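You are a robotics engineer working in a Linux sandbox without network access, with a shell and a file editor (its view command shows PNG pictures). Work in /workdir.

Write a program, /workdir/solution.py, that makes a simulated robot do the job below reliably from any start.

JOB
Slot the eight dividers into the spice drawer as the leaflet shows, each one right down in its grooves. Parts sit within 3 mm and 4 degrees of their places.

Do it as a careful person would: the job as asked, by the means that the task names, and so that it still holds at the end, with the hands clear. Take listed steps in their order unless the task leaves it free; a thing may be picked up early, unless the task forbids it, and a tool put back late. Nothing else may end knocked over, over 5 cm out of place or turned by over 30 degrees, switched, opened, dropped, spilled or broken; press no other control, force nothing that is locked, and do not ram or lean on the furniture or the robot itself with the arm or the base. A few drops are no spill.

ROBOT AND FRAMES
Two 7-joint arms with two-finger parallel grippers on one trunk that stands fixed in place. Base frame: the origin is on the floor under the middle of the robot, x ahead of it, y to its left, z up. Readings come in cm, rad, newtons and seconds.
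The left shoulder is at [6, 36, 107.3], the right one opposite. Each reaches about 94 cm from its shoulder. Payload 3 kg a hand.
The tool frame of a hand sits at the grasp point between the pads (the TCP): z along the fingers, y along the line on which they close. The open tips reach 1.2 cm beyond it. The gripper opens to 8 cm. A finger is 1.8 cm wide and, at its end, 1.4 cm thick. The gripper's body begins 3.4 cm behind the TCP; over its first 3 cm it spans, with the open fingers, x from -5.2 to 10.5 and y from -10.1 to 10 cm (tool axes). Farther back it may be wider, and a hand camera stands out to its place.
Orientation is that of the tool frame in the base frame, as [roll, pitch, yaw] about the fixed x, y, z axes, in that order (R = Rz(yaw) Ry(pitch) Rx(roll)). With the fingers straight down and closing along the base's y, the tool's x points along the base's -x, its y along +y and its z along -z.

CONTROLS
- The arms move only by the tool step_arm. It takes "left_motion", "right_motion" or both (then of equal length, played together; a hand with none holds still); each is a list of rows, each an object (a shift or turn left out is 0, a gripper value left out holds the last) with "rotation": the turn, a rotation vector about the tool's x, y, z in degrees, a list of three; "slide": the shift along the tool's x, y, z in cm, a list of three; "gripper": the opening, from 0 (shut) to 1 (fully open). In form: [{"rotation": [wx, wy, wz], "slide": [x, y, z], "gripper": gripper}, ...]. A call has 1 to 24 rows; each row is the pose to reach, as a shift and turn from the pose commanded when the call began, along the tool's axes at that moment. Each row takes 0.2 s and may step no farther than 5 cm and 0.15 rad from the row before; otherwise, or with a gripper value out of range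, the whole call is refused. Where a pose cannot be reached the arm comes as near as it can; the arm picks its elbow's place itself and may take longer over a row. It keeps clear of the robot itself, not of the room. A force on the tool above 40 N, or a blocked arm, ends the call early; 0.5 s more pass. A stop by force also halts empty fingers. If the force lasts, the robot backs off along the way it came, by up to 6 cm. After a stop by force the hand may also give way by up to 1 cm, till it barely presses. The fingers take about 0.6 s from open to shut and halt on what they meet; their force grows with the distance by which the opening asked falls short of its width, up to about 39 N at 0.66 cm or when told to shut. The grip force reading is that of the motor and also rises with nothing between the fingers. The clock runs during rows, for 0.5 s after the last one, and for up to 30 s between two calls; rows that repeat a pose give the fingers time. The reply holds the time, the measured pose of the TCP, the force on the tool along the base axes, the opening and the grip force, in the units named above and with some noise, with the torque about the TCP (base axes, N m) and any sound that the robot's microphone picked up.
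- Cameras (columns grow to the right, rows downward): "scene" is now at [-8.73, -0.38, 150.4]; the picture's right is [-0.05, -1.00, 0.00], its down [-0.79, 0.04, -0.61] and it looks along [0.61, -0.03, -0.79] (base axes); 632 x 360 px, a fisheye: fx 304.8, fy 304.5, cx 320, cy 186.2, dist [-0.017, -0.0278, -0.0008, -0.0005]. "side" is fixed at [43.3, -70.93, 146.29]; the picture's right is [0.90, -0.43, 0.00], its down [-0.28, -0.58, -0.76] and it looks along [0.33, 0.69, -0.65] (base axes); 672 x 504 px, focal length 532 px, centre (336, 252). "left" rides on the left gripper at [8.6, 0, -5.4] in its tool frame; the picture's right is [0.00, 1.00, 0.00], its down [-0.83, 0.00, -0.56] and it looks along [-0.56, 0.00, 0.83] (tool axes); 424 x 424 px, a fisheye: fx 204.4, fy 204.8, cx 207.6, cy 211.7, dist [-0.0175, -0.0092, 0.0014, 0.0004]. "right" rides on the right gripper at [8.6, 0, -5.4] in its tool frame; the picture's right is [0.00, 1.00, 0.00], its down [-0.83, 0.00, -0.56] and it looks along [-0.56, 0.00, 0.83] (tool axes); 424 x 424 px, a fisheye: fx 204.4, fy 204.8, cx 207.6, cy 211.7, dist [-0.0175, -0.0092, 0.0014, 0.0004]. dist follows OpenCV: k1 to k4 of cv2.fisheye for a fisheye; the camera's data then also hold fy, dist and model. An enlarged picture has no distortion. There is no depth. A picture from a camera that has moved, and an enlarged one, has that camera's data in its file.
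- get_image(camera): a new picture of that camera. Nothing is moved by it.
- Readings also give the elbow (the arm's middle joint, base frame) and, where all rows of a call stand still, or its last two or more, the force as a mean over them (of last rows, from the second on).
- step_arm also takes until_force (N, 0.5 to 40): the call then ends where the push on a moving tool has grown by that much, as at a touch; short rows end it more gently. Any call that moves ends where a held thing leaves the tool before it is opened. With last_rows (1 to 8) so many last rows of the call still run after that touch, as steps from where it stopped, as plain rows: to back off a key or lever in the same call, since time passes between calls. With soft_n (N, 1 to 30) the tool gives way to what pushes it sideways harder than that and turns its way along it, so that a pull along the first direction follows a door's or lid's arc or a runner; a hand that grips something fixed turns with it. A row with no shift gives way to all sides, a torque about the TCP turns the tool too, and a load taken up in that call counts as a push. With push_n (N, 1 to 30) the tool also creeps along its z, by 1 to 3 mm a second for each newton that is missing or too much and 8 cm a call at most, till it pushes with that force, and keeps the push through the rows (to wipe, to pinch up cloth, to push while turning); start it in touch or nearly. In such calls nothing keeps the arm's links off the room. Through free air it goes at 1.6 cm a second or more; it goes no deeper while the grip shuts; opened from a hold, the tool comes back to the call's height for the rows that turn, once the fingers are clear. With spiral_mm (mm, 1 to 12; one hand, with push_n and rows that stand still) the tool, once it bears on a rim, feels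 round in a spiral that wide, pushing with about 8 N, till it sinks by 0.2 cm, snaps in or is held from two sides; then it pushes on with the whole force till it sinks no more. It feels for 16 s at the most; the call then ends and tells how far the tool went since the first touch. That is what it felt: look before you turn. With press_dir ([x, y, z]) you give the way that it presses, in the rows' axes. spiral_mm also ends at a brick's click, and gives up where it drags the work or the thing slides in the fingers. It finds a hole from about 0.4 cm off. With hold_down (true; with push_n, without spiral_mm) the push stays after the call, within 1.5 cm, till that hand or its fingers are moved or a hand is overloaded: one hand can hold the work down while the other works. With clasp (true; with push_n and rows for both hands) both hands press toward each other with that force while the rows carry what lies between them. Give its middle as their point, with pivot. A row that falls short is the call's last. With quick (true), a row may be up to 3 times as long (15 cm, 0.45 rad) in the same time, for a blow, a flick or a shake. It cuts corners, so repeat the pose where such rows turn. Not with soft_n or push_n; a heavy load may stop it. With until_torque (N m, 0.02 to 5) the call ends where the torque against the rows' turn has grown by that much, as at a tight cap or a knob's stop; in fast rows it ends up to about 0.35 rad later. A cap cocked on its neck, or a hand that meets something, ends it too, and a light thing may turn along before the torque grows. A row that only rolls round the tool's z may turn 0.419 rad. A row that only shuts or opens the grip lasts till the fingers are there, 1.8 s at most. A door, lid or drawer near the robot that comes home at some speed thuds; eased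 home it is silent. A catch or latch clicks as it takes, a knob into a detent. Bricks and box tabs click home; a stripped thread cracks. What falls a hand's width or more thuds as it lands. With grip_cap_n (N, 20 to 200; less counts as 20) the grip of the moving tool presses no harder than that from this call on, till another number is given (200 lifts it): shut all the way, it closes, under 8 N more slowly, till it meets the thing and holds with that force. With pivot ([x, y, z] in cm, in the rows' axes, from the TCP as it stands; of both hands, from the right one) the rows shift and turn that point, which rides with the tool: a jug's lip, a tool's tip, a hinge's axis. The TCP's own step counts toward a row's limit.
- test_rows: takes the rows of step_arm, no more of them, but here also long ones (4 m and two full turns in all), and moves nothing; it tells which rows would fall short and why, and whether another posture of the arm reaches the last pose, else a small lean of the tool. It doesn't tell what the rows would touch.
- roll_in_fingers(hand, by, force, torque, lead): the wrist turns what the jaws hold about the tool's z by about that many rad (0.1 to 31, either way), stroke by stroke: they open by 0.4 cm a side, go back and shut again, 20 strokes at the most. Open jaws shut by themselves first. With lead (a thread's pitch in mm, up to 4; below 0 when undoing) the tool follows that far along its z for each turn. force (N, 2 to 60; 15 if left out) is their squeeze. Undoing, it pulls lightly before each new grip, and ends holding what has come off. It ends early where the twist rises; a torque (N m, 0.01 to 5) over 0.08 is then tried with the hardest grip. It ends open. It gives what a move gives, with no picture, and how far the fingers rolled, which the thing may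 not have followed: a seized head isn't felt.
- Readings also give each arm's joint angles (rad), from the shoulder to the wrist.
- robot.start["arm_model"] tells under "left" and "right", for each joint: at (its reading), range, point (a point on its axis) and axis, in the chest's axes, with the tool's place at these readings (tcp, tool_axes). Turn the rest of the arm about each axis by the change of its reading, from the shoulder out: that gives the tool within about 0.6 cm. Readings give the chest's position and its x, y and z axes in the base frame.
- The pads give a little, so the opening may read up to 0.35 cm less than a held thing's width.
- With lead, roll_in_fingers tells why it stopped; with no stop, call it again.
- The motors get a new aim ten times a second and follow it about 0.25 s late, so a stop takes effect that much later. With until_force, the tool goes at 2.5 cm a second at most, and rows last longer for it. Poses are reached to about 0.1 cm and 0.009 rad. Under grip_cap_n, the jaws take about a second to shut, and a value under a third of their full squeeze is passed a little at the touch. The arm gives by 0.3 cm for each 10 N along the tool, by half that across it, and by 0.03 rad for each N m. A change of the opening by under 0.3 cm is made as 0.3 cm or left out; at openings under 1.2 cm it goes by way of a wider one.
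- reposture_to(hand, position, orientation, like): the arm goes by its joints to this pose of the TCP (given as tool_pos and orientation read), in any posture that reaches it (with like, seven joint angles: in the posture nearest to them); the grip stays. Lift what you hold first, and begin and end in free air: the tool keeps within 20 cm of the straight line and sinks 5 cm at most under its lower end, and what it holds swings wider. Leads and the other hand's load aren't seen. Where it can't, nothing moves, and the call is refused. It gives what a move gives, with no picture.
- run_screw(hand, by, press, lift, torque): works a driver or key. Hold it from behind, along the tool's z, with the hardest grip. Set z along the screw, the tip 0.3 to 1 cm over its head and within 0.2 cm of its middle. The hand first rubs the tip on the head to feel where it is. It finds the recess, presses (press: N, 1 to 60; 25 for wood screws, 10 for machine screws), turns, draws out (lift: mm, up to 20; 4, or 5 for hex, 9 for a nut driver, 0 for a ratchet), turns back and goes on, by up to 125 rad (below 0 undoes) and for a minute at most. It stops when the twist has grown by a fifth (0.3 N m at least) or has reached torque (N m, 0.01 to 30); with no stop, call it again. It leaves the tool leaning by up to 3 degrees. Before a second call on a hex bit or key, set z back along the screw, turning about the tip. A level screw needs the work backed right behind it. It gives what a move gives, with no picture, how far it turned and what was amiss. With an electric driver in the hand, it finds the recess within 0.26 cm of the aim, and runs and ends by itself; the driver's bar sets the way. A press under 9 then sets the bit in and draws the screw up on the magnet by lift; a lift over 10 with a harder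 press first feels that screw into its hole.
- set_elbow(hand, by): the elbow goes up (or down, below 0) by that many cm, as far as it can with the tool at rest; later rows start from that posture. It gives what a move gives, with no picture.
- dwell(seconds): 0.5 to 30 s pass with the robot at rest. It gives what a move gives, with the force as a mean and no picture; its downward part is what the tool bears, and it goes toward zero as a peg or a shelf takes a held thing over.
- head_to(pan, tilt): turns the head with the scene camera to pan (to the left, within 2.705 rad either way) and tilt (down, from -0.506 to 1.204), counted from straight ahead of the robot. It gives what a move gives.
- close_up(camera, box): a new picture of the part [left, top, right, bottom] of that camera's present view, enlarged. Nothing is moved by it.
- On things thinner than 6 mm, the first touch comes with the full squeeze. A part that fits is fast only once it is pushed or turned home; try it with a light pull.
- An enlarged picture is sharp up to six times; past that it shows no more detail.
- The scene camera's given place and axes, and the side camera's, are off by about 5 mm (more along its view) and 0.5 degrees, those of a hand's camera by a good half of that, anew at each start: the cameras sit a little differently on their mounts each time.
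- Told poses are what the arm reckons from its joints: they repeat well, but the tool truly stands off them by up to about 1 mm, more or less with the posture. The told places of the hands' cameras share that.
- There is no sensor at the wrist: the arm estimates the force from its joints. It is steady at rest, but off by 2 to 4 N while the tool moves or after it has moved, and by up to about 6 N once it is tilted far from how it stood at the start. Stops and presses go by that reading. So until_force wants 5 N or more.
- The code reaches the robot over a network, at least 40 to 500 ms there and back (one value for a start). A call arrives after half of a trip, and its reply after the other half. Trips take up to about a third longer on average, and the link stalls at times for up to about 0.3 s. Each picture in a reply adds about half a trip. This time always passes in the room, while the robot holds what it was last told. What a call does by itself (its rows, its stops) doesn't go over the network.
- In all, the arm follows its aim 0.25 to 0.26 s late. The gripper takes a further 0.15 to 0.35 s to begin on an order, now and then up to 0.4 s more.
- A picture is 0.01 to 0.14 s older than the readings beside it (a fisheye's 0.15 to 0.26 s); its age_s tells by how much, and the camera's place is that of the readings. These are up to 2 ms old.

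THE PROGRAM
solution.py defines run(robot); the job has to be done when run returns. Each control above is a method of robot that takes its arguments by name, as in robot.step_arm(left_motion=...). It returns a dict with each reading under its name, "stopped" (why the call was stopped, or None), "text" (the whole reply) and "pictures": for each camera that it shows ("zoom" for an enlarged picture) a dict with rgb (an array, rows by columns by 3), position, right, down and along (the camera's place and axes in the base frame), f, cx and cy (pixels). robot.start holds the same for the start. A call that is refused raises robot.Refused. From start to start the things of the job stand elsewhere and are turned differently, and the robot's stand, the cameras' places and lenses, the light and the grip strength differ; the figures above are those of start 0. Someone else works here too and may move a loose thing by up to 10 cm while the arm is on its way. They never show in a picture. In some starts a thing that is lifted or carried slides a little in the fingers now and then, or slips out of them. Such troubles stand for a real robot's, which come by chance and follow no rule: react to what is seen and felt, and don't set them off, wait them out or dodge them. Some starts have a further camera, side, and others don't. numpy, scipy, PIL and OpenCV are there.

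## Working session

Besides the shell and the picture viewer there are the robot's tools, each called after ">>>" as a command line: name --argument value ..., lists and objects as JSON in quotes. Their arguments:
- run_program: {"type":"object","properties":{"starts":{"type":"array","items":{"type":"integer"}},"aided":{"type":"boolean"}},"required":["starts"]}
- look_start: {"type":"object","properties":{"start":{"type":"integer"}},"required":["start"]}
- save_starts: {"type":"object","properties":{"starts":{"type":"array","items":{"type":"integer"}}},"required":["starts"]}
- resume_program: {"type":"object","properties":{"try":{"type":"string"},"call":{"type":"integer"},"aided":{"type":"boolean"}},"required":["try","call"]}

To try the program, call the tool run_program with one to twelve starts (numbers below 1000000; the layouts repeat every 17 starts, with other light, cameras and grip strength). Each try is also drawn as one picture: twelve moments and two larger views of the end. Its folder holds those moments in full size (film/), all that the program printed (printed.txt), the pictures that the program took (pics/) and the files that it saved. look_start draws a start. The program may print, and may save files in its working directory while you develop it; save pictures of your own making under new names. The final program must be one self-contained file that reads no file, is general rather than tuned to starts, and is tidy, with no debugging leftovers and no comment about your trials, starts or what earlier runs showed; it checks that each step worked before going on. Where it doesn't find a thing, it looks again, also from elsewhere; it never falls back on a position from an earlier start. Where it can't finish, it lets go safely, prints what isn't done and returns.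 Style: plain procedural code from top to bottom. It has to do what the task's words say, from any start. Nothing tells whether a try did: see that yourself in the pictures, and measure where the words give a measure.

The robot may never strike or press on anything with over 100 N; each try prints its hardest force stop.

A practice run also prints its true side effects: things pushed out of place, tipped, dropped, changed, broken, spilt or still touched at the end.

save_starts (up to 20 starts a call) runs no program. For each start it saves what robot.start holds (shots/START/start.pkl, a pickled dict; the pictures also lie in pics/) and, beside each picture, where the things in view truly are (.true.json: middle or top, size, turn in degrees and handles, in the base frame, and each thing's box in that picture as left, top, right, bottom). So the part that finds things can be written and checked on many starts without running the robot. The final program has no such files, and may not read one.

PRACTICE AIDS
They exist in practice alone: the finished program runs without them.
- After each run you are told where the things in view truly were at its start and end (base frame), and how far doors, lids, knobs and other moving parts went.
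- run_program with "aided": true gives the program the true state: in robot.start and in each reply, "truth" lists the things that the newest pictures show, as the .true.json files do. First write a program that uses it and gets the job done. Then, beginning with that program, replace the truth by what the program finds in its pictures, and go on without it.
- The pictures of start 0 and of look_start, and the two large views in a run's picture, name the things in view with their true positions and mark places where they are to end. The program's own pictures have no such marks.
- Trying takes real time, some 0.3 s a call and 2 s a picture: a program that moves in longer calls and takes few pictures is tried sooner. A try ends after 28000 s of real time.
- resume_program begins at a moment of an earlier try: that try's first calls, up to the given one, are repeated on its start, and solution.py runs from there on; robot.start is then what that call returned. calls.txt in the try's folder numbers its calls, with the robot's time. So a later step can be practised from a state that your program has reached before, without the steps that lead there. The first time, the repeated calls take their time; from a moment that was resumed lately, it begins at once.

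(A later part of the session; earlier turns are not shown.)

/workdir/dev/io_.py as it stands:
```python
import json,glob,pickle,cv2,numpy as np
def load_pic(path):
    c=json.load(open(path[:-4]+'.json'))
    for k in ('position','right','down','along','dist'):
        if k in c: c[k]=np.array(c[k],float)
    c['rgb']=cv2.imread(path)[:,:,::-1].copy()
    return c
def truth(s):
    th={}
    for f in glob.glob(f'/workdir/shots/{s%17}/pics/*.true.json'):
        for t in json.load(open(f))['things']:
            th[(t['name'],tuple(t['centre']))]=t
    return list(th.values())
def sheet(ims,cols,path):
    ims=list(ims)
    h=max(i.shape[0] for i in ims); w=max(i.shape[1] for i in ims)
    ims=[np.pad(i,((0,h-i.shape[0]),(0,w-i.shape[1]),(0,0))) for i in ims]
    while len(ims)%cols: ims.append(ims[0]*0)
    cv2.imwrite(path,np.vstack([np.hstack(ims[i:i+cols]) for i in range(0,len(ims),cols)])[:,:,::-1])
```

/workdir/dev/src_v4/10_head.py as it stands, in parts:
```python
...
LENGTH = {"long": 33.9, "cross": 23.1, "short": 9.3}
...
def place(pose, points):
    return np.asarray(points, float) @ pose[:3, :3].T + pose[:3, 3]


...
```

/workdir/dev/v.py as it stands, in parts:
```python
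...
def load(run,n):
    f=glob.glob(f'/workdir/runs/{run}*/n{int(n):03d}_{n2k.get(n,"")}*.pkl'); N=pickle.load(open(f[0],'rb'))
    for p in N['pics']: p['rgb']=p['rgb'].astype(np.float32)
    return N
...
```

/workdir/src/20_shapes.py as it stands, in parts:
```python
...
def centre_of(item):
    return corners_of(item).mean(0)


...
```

```bash
cd /workdir && grep -n -A62 "MOVED stand 4 -6" runs/024_start6/log.txt | grep -v "tried" | cut -c1-205
```

```text
399:MOVED stand 4 -6
400-  move right (80.20 -8.43 87.90 | -177.99 13.81 -0.02) err [-0.04  0.01  0.08 -0.   -0.    0.  ] [0.2, 0.0, -1.1] [-0.17, -0.06, -0.06] 2.79 0.1 J [ 0.4  0.9 -0.1] T 556.8 None 
401-  move right (52.00 -46.00 108.00 | 0.00 0.00 0.00) err [ -10.13   13.51    7.22    4.57   -8.23 -114.41] [0.6, 0.1, -0.9] [0.04, 0.0, 0.03] 2.79 0.1 J [ 0.6  0.1 -0.5] T 561.9 None 
402-  move right (52.00 -46.00 108.00 | 0.00 0.00 0.00) err [-0.03  0.02 -0.07  0.16  0.4   0.06] [-0.5, 1.1, -1.8] [-0.13, -0.11, 0.1] 2.79 0.1 J [ 0.4 -0.3 -0.6] T 565.3 None 
403-  move left (83.91 27.48 87.00 | 172.18 7.00 0.00) err [ -11.32   -5.03   -8.96    2.9    -4.31 -117.93] [-0.3, 0.3, -0.2] [-0.02, -0.04, 0.0] 2.79 0.1 J [-0.6  0.6  0.7] T 570.5 None 
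404-  move left (83.91 27.48 87.00 | 172.18 7.00 0.00) err [ 0.1   0.04 -0.07 -0.52  0.48 -0.35] [1.0, -0.8, 0.2] [0.02, 0.01, 0.15] 2.79 0.0 J [-0.3  1.1  0.7] T 574.3 None 
405-locate stand (80.44 33.62 73.95 | -92.35 -0.02 -0.03) 0.72 [-0.87 -4.27 -0.05 -0.05 -0.04  9.55]
407-   flips [ 1.5 -0.7]
408-part short 0.84 [ 0.06  0.03 -0.    0.95 -0.   -0.09]
409-  move left (80.48 35.84 84.95 | 177.60 -0.03 0.57) err [-0.08 -0.02 -0.06  0.43 -0.15  0.41] [-0.6, -0.3, -0.1] [0.0, -0.11, 0.17] 2.79 0.1 J [-0.5  1.   0.7] T 576.9 None 
410-locate stand (80.44 33.64 73.99 | -92.36 -0.07 -0.03) 0.79 [-0.02 -0.   -0.01 -0.06 -0.13 -0.01]
411-  move left (80.48 35.89 81.78 | 177.59 -0.04 0.62) err [ 0.06 -0.04 -0.02 -0.28 -0.13 -0.6 ] [1.2, -0.1, 0.3] [0.02, 0.12, 0.2] 2.21 0.1 J [-0.5  1.1  0.7] T 578.7 None 
412-  move left (80.48 35.86 78.98 | 177.59 -0.04 0.62) err [ 0.07  0.04 -0.05  0.02 -0.14  0.7 ] [1.2, 0.5, 1.1] [-0.15, 0.01, 0.09] 2.21 0.0 J [-0.5  1.1  0.7] T 580.6 None 
413-  move left (80.48 35.86 78.98 | 177.59 -0.04 0.62) err [-0.07 -0.05  0.1   0.02  0.77 -0.19] [1.5, 1.0, 1.1] [-0.15, 0.04, 0.08] 2.21 0.0 J [-0.5  1.1  0.7] T 581.4 None 
414-  move left (80.48 35.86 78.98 | 177.59 -0.04 0.62) err [-0.01  0.07 -0.03 -0.08 -0.13 -0.2 ] [1.2, 0.7, 1.8] [-0.13, 0.06, 0.07] 2.21 0.1 J [-0.5  1.1  0.7] T 582.2 None 
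415-  move left (80.48 35.86 78.98 | 177.59 -0.04 0.62) err [ 0.05 -0.06  0.03  0.02 -0.13 -0.2 ] [0.7, 0.8, 1.6] [-0.23, -0.13, 0.06] 2.21 0.0 J [-0.5  1.1  0.7] T 583.0 None 
416-  grip left 0.61 43.3 [0.7, 0.5, 1.9] None
417-  move left (80.53 35.94 87.90 | 177.71 -0.11 0.61) err [-0.04  0.05 -0.11 -0.1   0.   -0.  ] [-0.3, 1.0, 0.0] [-0.03, -0.09, 0.06] 0.61 42.9 J [-0.5  1.   0.7] T 586.0 None 
418-  move left (66.14 -1.98 87.81 | 2.43 -0.10 -0.02) err [-4.910e+00  1.160e+01  8.000e-02  2.200e-01  3.000e-02  1.013e+02] [0.5, 1.1, 0.7] [-0.12, -0.18, 0.17] 0.61 43.2 J [-0.   0.7  0.5] T 591.0 None
419-  move left (66.14 -1.98 87.81 | 2.43 -0.10 -0.02) err [-0.05 -0.01  0.04 -0.19  0.38 -0.12] [0.1, 0.8, -0.9] [0.05, -0.06, 0.08] 0.61 42.9 J [0.3 0.7 0.3] T 594.2 None 
420-locate drawer (72.96 3.84 74.06 | -87.73 -0.05 0.16) 0.9 [ 0.07  0.1   0.06  0.28 -0.08 -0.27]
422-held short 0.76 [ 0.01 -0.04  0.07 -0.08  4.25 -0.17] in drawer (5.61 -6.89 14.72 | 90.13 2.78 0.09)
423-  move left (66.24 -1.98 85.24 | 2.37 -2.67 -0.00) err [-0.02 -0.05 -0.03  0.13 -0.74 -0.52] [0.5, 0.6, -0.6] [-0.05, -0.06, 0.22] 0.61 43.0 J [0.4 0.8 0.3] T 597.2 None 
424-  move left (66.24 -1.98 84.54 | 2.37 -2.67 -0.00) err [-0.02  0.06  0.03  0.16  0.26  0.18] [0.4, 0.3, -0.1] [-0.06, -0.16, 0.19] 0.61 43.1 J [0.3 0.8 0.3] T 598.6 None 
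425-locate drawer (72.93 3.83 74.04 | -87.78 -0.06 0.15) 0.88 [ 0.01 -0.03  0.04  0.26 -0.1  -0.1 ]
427-held short 0.79 [-0.03  0.02  0.02 -0.04  0.48  0.09] in drawer (5.51 -6.87 11.50 | 90.00 0.42 -0.10)
428-  move left (66.24 -2.01 84.51 | 2.26 -2.94 0.01) err [-0.   -0.01  0.03  0.18  0.73  0.08] [0.5, 0.5, -0.1] [-0.05, -0.1, 0.14] 0.61 43.1 J [0.3 0.8 0.3] T 601.1 None 
429-  move left (66.24 -2.01 84.51 | 2.26 -2.94 0.01) err [ 0.05 -0.04 -0.04 -0.34 -0.57 -0.02] [1.0, 0.3, 0.7] [-0.07, -0.09, 0.03] 0.61 43.3 J [0.4 0.8 0.3] T 601.9 None 
430-  move left (66.24 -2.01 84.51 | 2.26 -2.94 0.01) err [-0.04  0.09 -0.03 -0.35  0.23 -0.11] [0.9, 0.6, 0.8] [-0.07, -0.15, 0.14] 0.61 42.6 J [0.4 0.8 0.3] T 602.7 None 
431-  move left (66.25 -2.01 82.41 | 2.26 -2.94 0.01) err [-0.01 -0.01  0.01 -0.01 -0.27  0.28] [0.5, 2.3, 1.9] [0.27, -0.22, 0.24] 0.61 43.1 J [0.4 0.8 0.3] T 605.1 None 
432-locate drawer (72.94 3.86 74.06 | -87.73 -0.03 0.28) 0.81 [-0.03  0.01  0.06  0.48 -0.04  0.1 ]
434-held short 0.75 [-0.12 -0.02 -0.09  0.01  4.73 -0.32] in drawer (5.65 -7.01 9.29 | 89.60 2.68 -0.02)
435-  move left (66.69 -1.95 85.32 | 2.50 -5.78 0.03) err [-0.01 -0.08 -0.    0.16 -0.22 -0.49] [0.8, 1.0, 0.3] [-0.15, -0.11, 0.01] 0.61 43.0 J [0.4 0.8 0.2] T 608.1 None 
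436-  move left (66.70 -1.95 84.62 | 2.50 -5.78 0.03) err [0.02 0.08 0.01 0.15 0.28 0.4 ] [0.8, 1.2, -0.1] [-0.07, -0.06, 0.12] 0.61 42.7 J [0.3 0.8 0.3] T 609.5 None 
437-locate drawer (72.95 3.84 74.04 | -87.74 -0.08 0.14) 0.87 [ 0.02  0.01  0.04  0.24 -0.14 -0.02]
439-held short 0.73 [ 0.04 -0.01 -0.09  0.01  1.02 -0.06] in drawer (5.52 -6.61 11.41 | 89.74 0.61 -0.01)
440-  move left (66.70 -1.95 84.70 | 2.53 -6.22 -0.03) err [ 0.04 -0.06  0.01  0.04  0.26 -0.64] [0.9, 1.2, -0.3] [-0.01, -0.05, 0.07] 0.61 43.0 J [0.4 0.8 0.3] T 612.2 None 
441-  move left (66.70 -1.95 84.70 | 2.53 -6.22 -0.03) err [-0.06 -0.03  0.05  0.13  0.16  0.26] [1.0, 0.6, 0.1] [0.12, -0.01, 0.11] 0.61 42.8 J [0.3 0.8 0.3] T 613.0 None 
442-  move left (66.70 -1.95 84.70 | 2.53 -6.22 -0.03) err [ 0.    0.07 -0.06  0.13  0.16  0.26] [0.9, 0.4, 0.0] [0.1, -0.01, 0.08] 0.61 42.3 J [0.3 0.8 0.3] T 613.8 None 
443-  move left (66.71 -1.95 82.60 | 2.53 -6.22 -0.03) err [ 0.03 -0.02 -0.02  0.13 -0.64  0.26] [0.9, 1.3, 0.0] [-0.2, -0.17, 0.18] 0.61 43.5 J [0.4 0.8 0.2] T 616.2 None 
444-locate drawer (72.94 3.82 74.06 | -87.71 -0.03 0.18) 0.77 [ 0.02 -0.01  0.06  0.31 -0.04  0.04]
446-held short 0.75 [ 0.02  0.    0.01 -0.01  0.05 -0.09] in drawer (5.59 -6.60 9.41 | 89.77 -0.30 -0.12)
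447-  move left (66.69 -1.99 78.71 | 2.60 -6.29 0.03) err [-0.25  0.04 -2.34 -0.54 -0.52 -0.22] [0.1, 2.3, 0.9] [-0.46, -0.17, 0.14] 0.61 43.2 J [0.4 0.8 0.2] T 620.3 stopped in row 8 (left hand): the forc
448-  move left (66.68 -1.95 80.76 | 2.73 -6.59 0.32) err [-0.04 -0.03 -0.3  -0.21  0.2  -0.1 ] [-1.6, 3.6, 5.6] [-0.4, -0.22, 0.19] 0.61 42.9 J [0.4 0.8 0.2] T 622.4 None 
449-  move left (66.69 -1.99 78.71 | 2.60 -6.29 0.03) err [-0.22 -0.08 -2.33 -0.77 -0.72 -0.52] [0.5, 1.7, -0.2] [-0.48, -0.12, 0.1] 0.61 43.0 J [0.4 0.8 0.2] T 623.8 stopped in row 4 (left hand): the forc
450-  move left (66.65 -2.07 80.75 | 2.90 -6.70 0.44) err [-0.1   0.14 -0.28  0.78  0.3   0.5 ] [-1.9, 2.3, 4.9] [-0.28, -0.22, 0.15] 0.61 43.2 J [0.4 0.8 0.2] T 625.8 None 
451-  move left (66.69 -1.99 78.71 | 2.60 -6.29 0.03) err [-0.26  0.01 -2.32 -0.15 -0.42 -0.32] [-0.3, 1.0, 0.7] [-0.25, -0.13, 0.1] 0.61 43.6 J [0.4 0.8 0.2] T 627.2 stopped in row 4 (left hand): the forc
452-  move left (66.69 -1.98 80.74 | 2.78 -6.53 0.09) err [-0.06 -0.   -0.31 -0.02  0.5  -0.2 ] [-1.2, 2.0, 5.0] [-0.18, -0.15, 0.08] 0.61 43.2 J [0.4 0.8 0.2] T 629.3 None 
453-  move left (66.69 -1.99 78.71 | 2.60 -6.29 0.03) err [-0.24 -0.05 -2.31 -0.39 -0.32 -0.72] [0.4, 0.9, 0.5] [-0.09, -0.04, 0.26] 0.61 43.1 J [0.4 0.8 0.2] T 631.0 stopped in row 4 (left hand): the forc
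454-  move left (66.67 -2.04 80.73 | 3.01 -6.47 0.21) err [-0.06  0.08 -0.31 -0.02  0.3   0.7 ] [-1.0, 2.1, 5.4] [-0.03, -0.11, 0.23] 0.61 42.7 J [0.4 0.8 0.2] T 633.0 None 
455-down (5.58 -6.59 7.84 | 90.04 -0.01 0.23)
456-TROUBLE the divider stops short of the drawer's floor
457-  move left (66.69 -1.96 87.99 | 2.61 -6.30 0.26) err [ 0.04 -0.02  0.33 -0.08  0.4   0.2 ] [-0.4, 1.8, -0.8] [-0.12, -0.13, 0.07] 0.61 42.9 J [0.4 0.7 0.3] T 635.8 None 
458-Trying again: the divider stops short of the drawer's floor.
459-  move left (66.36 -2.00 88.01 | 2.60 -6.29 0.03) err [ 0.03  0.07  0.02  0.61 -0.52 -0.02] [-0.9, 1.8, -1.1] [-0.09, -0.16, 0.09] 0.61 43.1 J [0.4 0.7 0.3] T 637.1 None 
460-locate drawer (72.94 3.86 74.05 | -87.69 -0.07 0.19) 0.9 [-0.04 -0.    0.05  0.32 -0.12  0.05]
```

```bash
cd /workdir && cat > dev/heldt.py <<'EOF'
from h import *
for f in sorted(sum([glob.glob(f'/workdir/runs/{a}*/n*_held.pkl') for a in sys.argv[2:]],[])):
    N=pickle.load(open(f,'rb')); p=N['group'][0]
    if p['kind']!=sys.argv[1]: continue
    T=N['pics'][0].get('truth') or []
    c=centre_of(p); t=min(T,key=lambda t:norm(c-t['centre']),default=None)
    if t is None: continue
    print(f[14:],'est',c.round(2),'pitch %.1f'%np.degrees(np.arcsin(-p['pose'][2,0])),'true',t['centre'],t.get('tilt'),t['yaw'], 'grip',(inv(p['pose'])@N['pics'][0]['tool'])[:3,3].round(2))
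EOF
export OMP_NUM_THREADS=1; python3 dev/heldt.py short 024_start6
```

```text
024_start6/n118_held.pkl est [79.72 -1.47 86.34] pitch -0.2 true [79.8, -1.4, 86.3] 0 2.0 grip [ 1.28 -0.04 -0.93]
024_start6/n121_held.pkl est [79.89 -1.34 82.93] pitch 0.1 true [80.0, -1.3, 82.8] 0 2.0 grip [ 1.26  0.01 -0.94]
024_start6/n124_held.pkl est [79.81 -1.41 81.08] pitch 1.3 true [80.0, -1.4, 80.9] 0 2.0 grip [ 1.21  0.01 -1.04]
024_start6/n132_held.pkl est [66.14 -2.03 86.27] pitch 2.6 true [66.1, -2.0, 86.2] 0 -177.0 grip [-0.01  0.04 -1.  ]
024_start6/n135_held.pkl est [66.23 -1.94 83.03] pitch 0.3 true [66.3, -1.9, 83.0] 2 -178.0 grip [ 0.02  0.02 -1.02]
024_start6/n138_held.pkl est [66.01 -2.07 80.83] pitch 2.4 true [66.3, -2.0, 80.9] 3 -178.0 grip [ 0.18  0.04 -0.92]
024_start6/n141_held.pkl est [66.51 -1.92 82.94] pitch 0.5 true [66.8, -1.9, 83.1] 6 -178.0 grip [ 0.16  0.05 -0.82]
024_start6/n144_held.pkl est [66.57 -2.03 80.95] pitch -0.5 true [66.8, -2.0, 81.1] 7 -178.0 grip [ 0.13  0.05 -0.83]
024_start6/n147_held.pkl est [66.21 -2.01 86.29] pitch -0.7 true [66.5, -1.9, 86.4] 7 -177.0 grip [ 0.14  0.06 -0.81]
024_start6/n150_held.pkl est [66.15 -2.05 83.05] pitch -0.3 true [66.4, -2.0, 83.1] 6 -177.0 grip [ 0.21  0.01 -0.88]
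024_start6/n153_held.pkl est [66.23 -2.   80.81] pitch 0.7 true [66.6, -2.0, 80.9] 6 -177.0 grip [ 0.23  0.02 -0.83]
024_start6/n156_held.pkl est [66.09 -2.08 79.29] pitch 0.1 true [66.6, -2.0, 79.4] 8 -177.0 grip [ 0.39  0.08 -0.82]
024_start6/n165_held.pkl est [66.2  -1.95 86.37] pitch 0.2 true [66.3, -2.0, 86.3] 1 -178.0 grip [ 0.03 -0.08 -0.99]
024_start6/n168_held.pkl est [66.33 -1.94 83.02] pitch -1.0 true [66.4, -2.0, 83.0] 1 -178.0 grip [ 0.01 -0.08 -0.91]
024_start6/n171_held.pkl est [66.1  -1.93 80.88] pitch -2.8 true [66.3, -2.0, 80.9] 0 -178.0 grip [ 0.27 -0.07 -0.89]
024_start6/n174_held.pkl est [66.01 -1.95 83.03] pitch -0.1 true [66.2, -2.0, 83.0] 3 -178.0 grip [ 0.21 -0.06 -0.9 ]
024_start6/n177_held.pkl est [66.11 -1.97 80.88] pitch -0.0 true [66.3, -2.0, 80.9] 3 -178.0 grip [ 0.19 -0.04 -0.9 ]
```

```bash
cd /workdir && cat > dev/carry.py <<'EOF'
from h import *
def carries(runs):
    for d in sorted(sum([glob.glob(f'/workdir/runs/{a}*') for a in runs],[])):
        cur=[]; last=None
        for f in sorted(glob.glob(d+'/n*_held.pkl')):
            N=pickle.load(open(f,'rb')); p=N['group'][0]; T=N['pics'][0].get('truth')
            if not T: continue
            tl=N['pics'][0]['tool']; g0=inv(N['before'])@tl; g1=inv(p['pose'])@tl
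            t=min([t for t in T if t['name'].startswith(p['kind'])],key=lambda t:norm(centre_of(p)-t['centre']),default=None)
            if t is None or norm(centre_of(p)-t['centre'])>3: continue
            if last is None or abs(g0-last).max()>1e-3:
                if cur: yield cur
                cur=[]
            cur.append(dict(f=f,tool=tl,g0=g0,g1=g1,t=t,kind=p['kind'])); last=g1
        if cur: yield cur
def errs(pose,t):
    e=(place(pose,[0,0,-2.5])-t['centre'])@pose[:3,:3]
    return np.array([e[0],e[2],np.degrees(np.arccos(min(1,pose[2,2])))-t['tilt']])
if __name__=='__main__':
    C=list(carries(sys.argv[1:])); pickle.dump(C,open('/tmp/carries.pkl','wb'))
    for kind in LENGTH:
        A=np.array([[*errs(r['tool']@inv(c[0]['g0']),r['t']),*errs(r['tool']@inv(r['g1']),r['t'])] for c in C for r in c if r['kind']==kind])
        print(kind,len(A),'carries',sum(c[0]['kind']==kind for c in C))
        for q in (50,80,90,95,99): print('  ',q,'first grip',np.percentile(abs(A[:,:3]),q,axis=0).round(2),'estimate',np.percentile(abs(A[:,3:]),q,axis=0).round(2))
    for c in C:
        e=[errs(r['tool']@inv(c[0]['g0']),r['t']) for r in c]
        if (abs(e[0])>[.3,.3,2.2]).any(): print(c[0]['f'][14:-9],c[0]['kind'],len(c),'first',e[0].round(1),'est',errs(c[0]['tool']@inv(c[0]['g1']),c[0]['t']).round(1),'hold',c[0]['g0'][0,3].round(1))
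EOF
export OMP_NUM_THREADS=1; python3 dev/carry.py 010 013 014 015 016 017 018 019 022 023 024
```

```text
long 391 carries 127
   50 first grip [0.07 0.04 0.27] estimate [0.06 0.06 0.36]
   80 first grip [0.13 0.07 0.42] estimate [0.1  0.12 0.67]
   90 first grip [0.17 0.09 0.53] estimate [0.13 0.2  0.88]
   95 first grip [0.19 0.12 0.68] estimate [0.2  0.38 1.3 ]
   99 first grip [0.23 0.45 4.91] estimate [0.32 0.68 2.54]
cross 610 carries 198
   50 first grip [0.1  0.04 0.32] estimate [0.09 0.12 0.5 ]
   80 first grip [0.2  0.09 0.47] estimate [0.18 0.19 0.8 ]
   90 first grip [0.25 0.16 0.57] estimate [0.23 0.25 0.96]
   95 first grip [0.32 0.21 0.76] estimate [0.27 0.31 1.66]
   99 first grip [0.42 0.7  3.19] estimate [0.3  0.43 2.75]
short 265 carries 61
   50 first grip [0.1  0.05 0.45] estimate [0.08 0.06 0.65]
   80 first grip [0.23 0.1  0.86] estimate [0.15 0.14 2.53]
   90 first grip [0.34 0.14 3.44] estimate [0.21 0.17 3.95]
   95 first grip [0.47 0.19 4.31] estimate [0.26 0.21 5.23]
   99 first grip [ 0.59  0.31 21.46] estimate [ 0.31  0.29 23.53]
010_start24/n038 cross 3 first [0.3 0.1 0.2] est [0.3 0.  0.4] hold -7.5
010_start24/n049 cross 3 first [0.5 0.1 0.1] est [0.3 0.2 0.4] hold -7.5
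010_start25/n038 cross 3 first [0.4 0.  0.4] est [0.2 0.1 0.7] hold -7.6
010_start27/n038 cross 3 first [0.4 0.  0.4] est [ 0.2 -0.1  1.3] hold -5.7
010_start29/n038 cross 3 first [0.3 0.1 0.2] est [0.3 0.1 0. ] hold -9.5
010_start30/n060 cross 3 first [ 0.3 -0.   0.1] est [0.2 0.1 0.1] hold -5.6
010_start31/n038 cross 3 first [0.4 0.1 0.3] est [0.3 0.3 0.8] hold -7.5
010_start31/n060 cross 3 first [ 0.3 -0.   0.1] est [0.3 0.1 0.1] hold -2.3
010_start31/n071 cross 3 first [ 0.3 -0.   0.3] est [0.3 0.2 0.3] hold -2.2
018_start11/n092 cross 3 first [ 0.3  0.1 -2. ] est [ 0.2  0.1 -1. ] hold -5.8
019_start7/n164 short 3 first [ 0.1  0.3 -0.6] est [ 0.1  0.3 -0.1] hold -2.6
022_start13/n123 cross 3 first [ 0.3 -0.1  0.2] est [-0.2 -0.5  3.3] hold 5.7
022_start2/n058 cross 3 first [ 0.2  0.7 -5.7] est [ 0.1  0.2 -0.8] hold -5.7
023_start1/n070 cross 3 first [ 0.4 -0.3 -0.8] est [ 0.   0.1 -0.7] hold 5.7
023_start1/n125 cross 3 first [ 0.  -0.4 -1.6] est [-0.2  0.2 -1.9] hold 5.7
023_start1/n144 short 3 first [-0.5 -0.  -0.7] est [-0.1  0.1 -0.1] hold -1.4
023_start1/n167 short 11 first [-0.5  0.  -0.7] est [-0.2 -0.2  4. ] hold -1.4
023_start1/n209 short 6 first [ -0.6   0.1 -24.7] est [ -0.3   0.1 -23.7] hold -0.0
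023_start6/n169 short 3 first [-0.3 -0.3 -3.8] est [ 0.2 -0.1  4. ] hold -0.1
023_start9/n084 cross 3 first [ 0.3 -0.1  0.2] est [-0.   0.2  0.9] hold 5.7
```

```bash
cd /workdir && ls && wc -l src/*.py && cat build.sh && cat src/10_head.py src/20_shapes.py
```

```text
__pycache__
build.sh
dev
pics
runs
shots
solution.py
src
start0
view
  124 src/10_head.py
  109 src/20_shapes.py
  365 src/30_see.py
  165 src/40_robot.py
  268 src/50_plan.py
  516 src/60_job.py
 1547 total
#!/bin/bash
# build.sh dev|final
cd /workdir
if [ "$1" = final ]; then cat src/*.py | grep -v '# DBG$' | python3 -c "import sys,re; sys.stdout.write(re.sub(r'\n{4,}','\n\n\n',sys.stdin.read()).rstrip()+'\n')" > solution.py
else cat src/*.py > solution.py; [ -n "$2" ] && cat "$2" >> solution.py; fi
python3 -m py_compile solution.py && wc -l solution.py
"""Slot the eight dividers into the spice drawer as its leaflet shows.

The drawer, the two stands and the dividers are found by fitting their shapes to the edges in the pictures.
The drawer is drawn into reach, the dividers go in in the leaflet's order (long, cross, short), each is
checked in its place, and the drawer is slid back. Lengths are in cm, poses are 4 x 4 matrices in the base frame.
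"""
import itertools

import cv2
import numpy as np
from numpy.linalg import inv, norm
from scipy.ndimage import gaussian_filter1d, maximum_filter1d
from scipy.spatial.transform import Rotation

# The furniture and the parts. The drawer's frame lies on the table under the middle of its inside, with x to the
# right as seen from its front. A divider's frame lies in the middle of its top edge, with x along it.
TABLE = 74.0
FLOOR, RIM, PANEL, BASE = 0.8, 6.0, 6.8, 0.9
HALF_WIDE, HALF_DEEP = 17.0, 11.6
COLUMNS, ROWS = 5.6 * np.arange(-2, 3), np.array([-3.8, 3.8])
HEIGHT, THICK, GROOVE, CHAMFER, CORNER = 5.0, 0.6, 0.66, 0.15, 0.2
TOP = FLOOR + HEIGHT
LENGTH = {"long": 33.9, "cross": 23.1, "short": 9.3}
SLOTS = {"long": COLUMNS, "cross": ROWS, "short": np.array([3.1])}
LANES = (-6.75, -2.25, 2.25, 6.75)

# The four ways round in which a divider has the same outline but for its slots.
FLIPS = [np.array([[x, 0, 0, 0], [0, x * z, 0, 0], [0, 0, z, (z - 1) * HEIGHT / 2], [0, 0, 0, 1]])
         for z in (1, -1) for x in (1, -1)]

# The leaflet: kind, place and heading in the drawer of each divider, step by step.
LEAFLET = ([("long", 0.0, y, 0) for y in ROWS]
           + [("cross", COLUMNS[i], 0.0, 90) for i in (0, 1, 2, 4)]
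           + [("short", COLUMNS[3], 6.9, -90), ("short", COLUMNS[3], -6.9, 90)])

# Where a divider may be held, counted from its middle toward the hand's camera, with the drawback of each spot,
# and how far under its top edge the grasp point lies.
HOLDS = {"long": ((2.8, 0), (8.4, 0.5), (-2.8, 0.5), (14, 5)), "cross": ((5.7, 0), (7.5, 0.7), (9.5, 2.5), (2.2, 5)),
         "short": ((0, 0), (1.4, 1.5), (2.6, 7))}
BITE = 0.9

# Where a divider that lies flat may be taken across its height.
FLAT_HOLDS = {"long": (2.8, 8.4, 13, 15.8), "cross": (1.5, 5.7, 8, 10.4), "short": (2.2, 3.7)}

# The robot. SIDE is +1 for the left arm, and DOWN is the tool with its fingers down and its camera toward -x.
SIDE = {"left": 1, "right": -1}
DOWN = np.diag([-1.0, 1.0, -1.0, 1.0])

# What the faces are made of, and their tones (log brightness, warmth, greenness) when upright and when level.
WOOD, FELT, GREEN, BAMBOO, DARK, STEEL, SHADE, DESK, HAND, SLOT, BLOCK = range(11)
TONE = np.array([[[4.42, 0.79, 0.03], [4.88, 0.65, 0.07]], [[4.30, 0.03, 0.03]] * 2, [[4.30, 0.44, 0.30]] * 2,
                 [[4.45, 0.78, 0.14], [5.10, 0.57, 0.125]], [[3.90, 0.76, 0.01], [4.40, 0.68, 0.0]],
                 [[4.90, 0.10, 0.03]] * 2, [[3.70, 0.70, 0.02]] * 2, [[4.75, 0.65, 0.04]] * 2, [[5.0, 0.0, 0.0]] * 2,
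                 [[3.90, 0.78, 0.14]] * 2, [[3.89, 0.77, 0.04], [4.70, 0.71, 0.05]]])
TONE_SPREAD = np.array([0.3, 0.12, 0.04])
TO_TONE = np.array([[1 / 3, 1.0, -0.5], [1 / 3, 0.0, 1.0], [1 / 3, -1.0, -0.5]])

# How far a fit may move a thing along and about its own axes (cm, rad), as standard deviations.
ON_TABLE = np.array([3.0, 3.0, 0.08, 0.002, 0.002, 0.2])
ROUGHLY_ON_TABLE = np.array([3.0, 3.0, 0.3, 0.006, 0.006, 0.2])
IN_LANE = np.array([0.5, 0.08, 0.03, 0.03, 0.002, 0.008])
IN_GROOVES = np.array([0.05, 0.03, 0.5, 0.002, 0.03, 0.002])
IN_FINGERS = np.array([1.0, 0.1, 0.3, 0.001, 0.05, 0.005])
LOOSE = np.array([0.5, 0.5, 0.5, 0.1, 0.1, 0.1])
CAMERA_PLAY = np.array([0.3, 0.3, 0.3, 0.006, 0.006, 0.006])
import pickle  # DBG
LOG, KEPT = open('log.txt', 'w'), []  # DBG
def log(*a): LOG.write(' '.join(map(str, a)) + '\n'); LOG.flush()  # DBG
def say(p): return '(%.2f %.2f %.2f | %.2f %.2f %.2f)' % (*p[:3, 3], *Rotation.from_matrix(p[:3, :3]).as_euler('xyz', degrees=True)[::-1])  # DBG
def keep(pic): KEPT.append(pic); pic['n'] = len(KEPT) - 1  # DBG
def note(name, **what):  # DBG
    light = lambda p: {k: (v.astype(np.uint8) if k == 'rgb' else v) for k, v in p.items()}  # DBG
    what['pics'] = [light(p) for p in what.get('pics', [])]  # DBG
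    pickle.dump(what, open('n%03d_%s.pkl' % (len(KEPT), name), 'wb'))  # DBG


# ---------------------------------------------------------------- poses

def frame(x=0.0, y=0.0, z=0.0, yaw=0.0, pitch=0.0, roll=0.0):
    """The pose at this place, turned by these angles in degrees."""
    pose = np.eye(4)
    pose[:3, :3] = Rotation.from_euler("xyz", [roll, pitch, yaw], degrees=True).as_matrix()
    pose[:3, 3] = x, y, z
    return pose


def nudge(step):
    """The pose given by a shift and a rotation vector."""
    pose = np.eye(4)
    pose[:3, :3] = Rotation.from_rotvec(step[3:]).as_matrix()
    pose[:3, 3] = step[:3]
    return pose


def step_between(start, end):
    """The shift and rotation vector, along the first pose's axes, that lead to the second."""
    change = inv(start) @ end
    return np.append(change[:3, 3], Rotation.from_matrix(change[:3, :3]).as_rotvec())


def place(pose, points):
    return np.asarray(points, float) @ pose[:3, :3].T + pose[:3, 3]


def raised(pose, by):
    return frame(z=by) @ pose


def yaw_of(pose):
    return np.degrees(np.arctan2(pose[1, 0], pose[0, 0]))


def levelled(pose, z=TABLE):
    return frame(pose[0, 3], pose[1, 3], z, yaw_of(pose))


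def wrapped(angle):
    return (angle + 180) % 360 - 180


def unit(vectors):
    return vectors / np.maximum(norm(vectors, axis=-1, keepdims=True), 1e-9)


# ---------------------------------------------------------------- shapes

def board(axis, along, across, height, stuff, chamfers=(0, 0, 0, 0), ends=None):
    """An upright convex board that runs along x (axis 0) or y; its chamfers go round from the first low corner."""
    (a, b), (near, far), (low, high), c = sorted(along), sorted(across), height, chamfers
    ring = [(a, low + c[0]), (a + c[0], low), (b - c[1], low), (b, low + c[1]),
            (b, high - c[2]), (b - c[2], high), (a + c[3], high), (a, high - c[3])]
    ring = np.array([p for p, q in zip(ring, ring[1:] + ring[:1]) if p != q], float)
    order = [axis, 1 - axis, 2]
    front, back = (np.insert(ring, 1, side, axis=1)[:, order] for side in (near, far))
    run = unit(np.roll(ring, -1, 0) - ring)
    normals = np.vstack([np.column_stack([run[:, 1], 0 * run[:, 0], -run[:, 0]]), [[0, -1, 0], [0, 1, 0]]])[:, order]
    planes = np.column_stack([normals, np.append((normals[:-2] * front).sum(1), [-near, far])])
    pairs = (front, np.roll(front, -1, 0)), (back, np.roll(back, -1, 0)), (front, back)
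    faces = np.where(abs(normals[:, axis]) > 0.9, stuff if ends is None else ends, stuff)
    return np.resize(planes, (10, 4)), np.resize(faces, 10), np.concatenate([np.stack(p, 1) for p in pairs])


def thing(kind, boards, pose=None):
    """A rigid thing made of boards; its pose is None as long as it has not been found."""
    planes, faces, edges = zip(*boards)
    corners = np.concatenate(edges).reshape(-1, 3)
    return {"kind": kind, "pose": pose, "planes": np.array(planes, np.float32), "faces": np.array(faces),
            "edges": np.concatenate(edges), "low": corners.min(0), "high": corners.max(0)}


def pieces(half, gaps):
    """The stretches that are left of a length when grooves are cut at these places."""
    return list(zip([-half, *(gaps + GROOVE / 2)], [*(gaps - GROOVE / 2), half]))


def make_drawer():
    boards = [board(0, (-HALF_WIDE, HALF_WIDE), (-HALF_DEEP, HALF_DEEP), (0, FLOOR), FELT),
              board(0, (-18.8, 18.8), (-13.99, -12.4), (0, PANEL), WOOD),
              board(0, (-18.8, 18.8), (-14.0, -13.99), (0, PANEL), GREEN),
              board(0, (-5.95, 5.95), (-16.2, -15.5), (3.35, 4.05), STEEL)]
    walls = (0, HALF_WIDE, HALF_DEEP, COLUMNS), (1, HALF_DEEP - 0.4, HALF_WIDE, ROWS)
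    for side, (axis, half, out, grooves) in itertools.product((-1, 1), walls):
        boards.append(board(axis, (-half - 0.8, half + 0.8), (side * out, side * (out + 0.8)), (0, RIM), WOOD))
        boards.append(board(axis, (1 - half, half - 1), (side * out, side * (out - 0.004)), (0, RIM - 0.01), SHADE))
        boards += [board(axis, piece, (side * out, side * (out - 0.4)), (FLOOR, RIM), WOOD,
                         (0, 0, CHAMFER, CHAMFER), SHADE) for piece in pieces(half, grooves)]
    return thing("drawer", boards)


def make_divider(kind):
    across, boards = (-THICK / 2, THICK / 2), []
    for i, piece in enumerate(pieces(LENGTH[kind] / 2, SLOTS[kind])):
        first, last = CORNER * (i == 0), CORNER * (i == len(SLOTS[kind]))
        chamfers = (first, last, last or CHAMFER, first or CHAMFER)
        chamfers = chamfers if kind == "long" else chamfers[::-1]
        boards.append(board(0, piece, across, (-HEIGHT, 0), BAMBOO, chamfers, SLOT if kind == "long" else None))
    bridge = (-HEIGHT, -HEIGHT / 2) if kind == "long" else (-HEIGHT / 2, 0)
    boards += [board(0, (x - GROOVE / 2, x + GROOVE / 2), across, bridge, BAMBOO) for x in SLOTS[kind]]
    return thing(kind, boards)


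def make_stand(half, blocks):
    boards = [board(0, (-8.95, 8.95), (-half, half), (0, BASE), DARK)]
    for x, y, side in itertools.product(LANES, blocks, (-1, 1)):
        boards.append(board(1, (y - 1.08, y + 1.08), (x + side * 0.41, x + side * 1.26), (BASE, 2.5), BLOCK))
    return thing("stand", boards)


def make_hand(pose, opening):
    """A generous outline of the gripper: what lies behind it in a picture is not used."""
    boards = [board(0, (-2.6, 2.6), (-10.3, 10.3), (-12, -3.2), HAND)]
    for side in (-1, 1):
        inner = side * opening / 2
        boards.append(board(0, (-1.15, 1.15), (inner, inner + side * 1.9), (-1.2, 1.5), HAND))
        boards.append(board(0, (-1.3, 1.3), (inner + side * 0.5, inner + side * 3.1), (-3.3, -0.3), HAND))
    return thing("hand", boards, pose)


def patch(first, last, half, pose=None):
    """A rectangle of ground that something takes up: from first to last along x, and so far to either side."""
    return thing("patch", [board(0, (first, last), (-half, half), (0, 1), DESK)], pose)


def handle(pose):
    """A thing without edges: at the head of a group, it gives the axes along and about which the group is moved."""
    return {"pose": pose, "edges": np.zeros((0, 2, 3))}


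def corners_of(item, pose=None):
    """The eight corners of the box round a thing."""
    return place(item["pose"] if pose is None else pose, list(itertools.product(*zip(item["low"], item["high"]))))


def centre_of(item):
    return corners_of(item).mean(0)


def apart(item, pose):
    """How far the farthest corner of a thing is from where it would be at this pose."""
    return norm(corners_of(item) - corners_of(item, pose), axis=1).max()


def but(part, things):
    return [item for item in things if item is not part]


def move_together(group, pose):
    """Gives the first thing of the group this pose and takes the others along."""
    change = pose @ inv(group[0]["pose"])
    for item in group:
        item["pose"] = change @ item["pose"]
```

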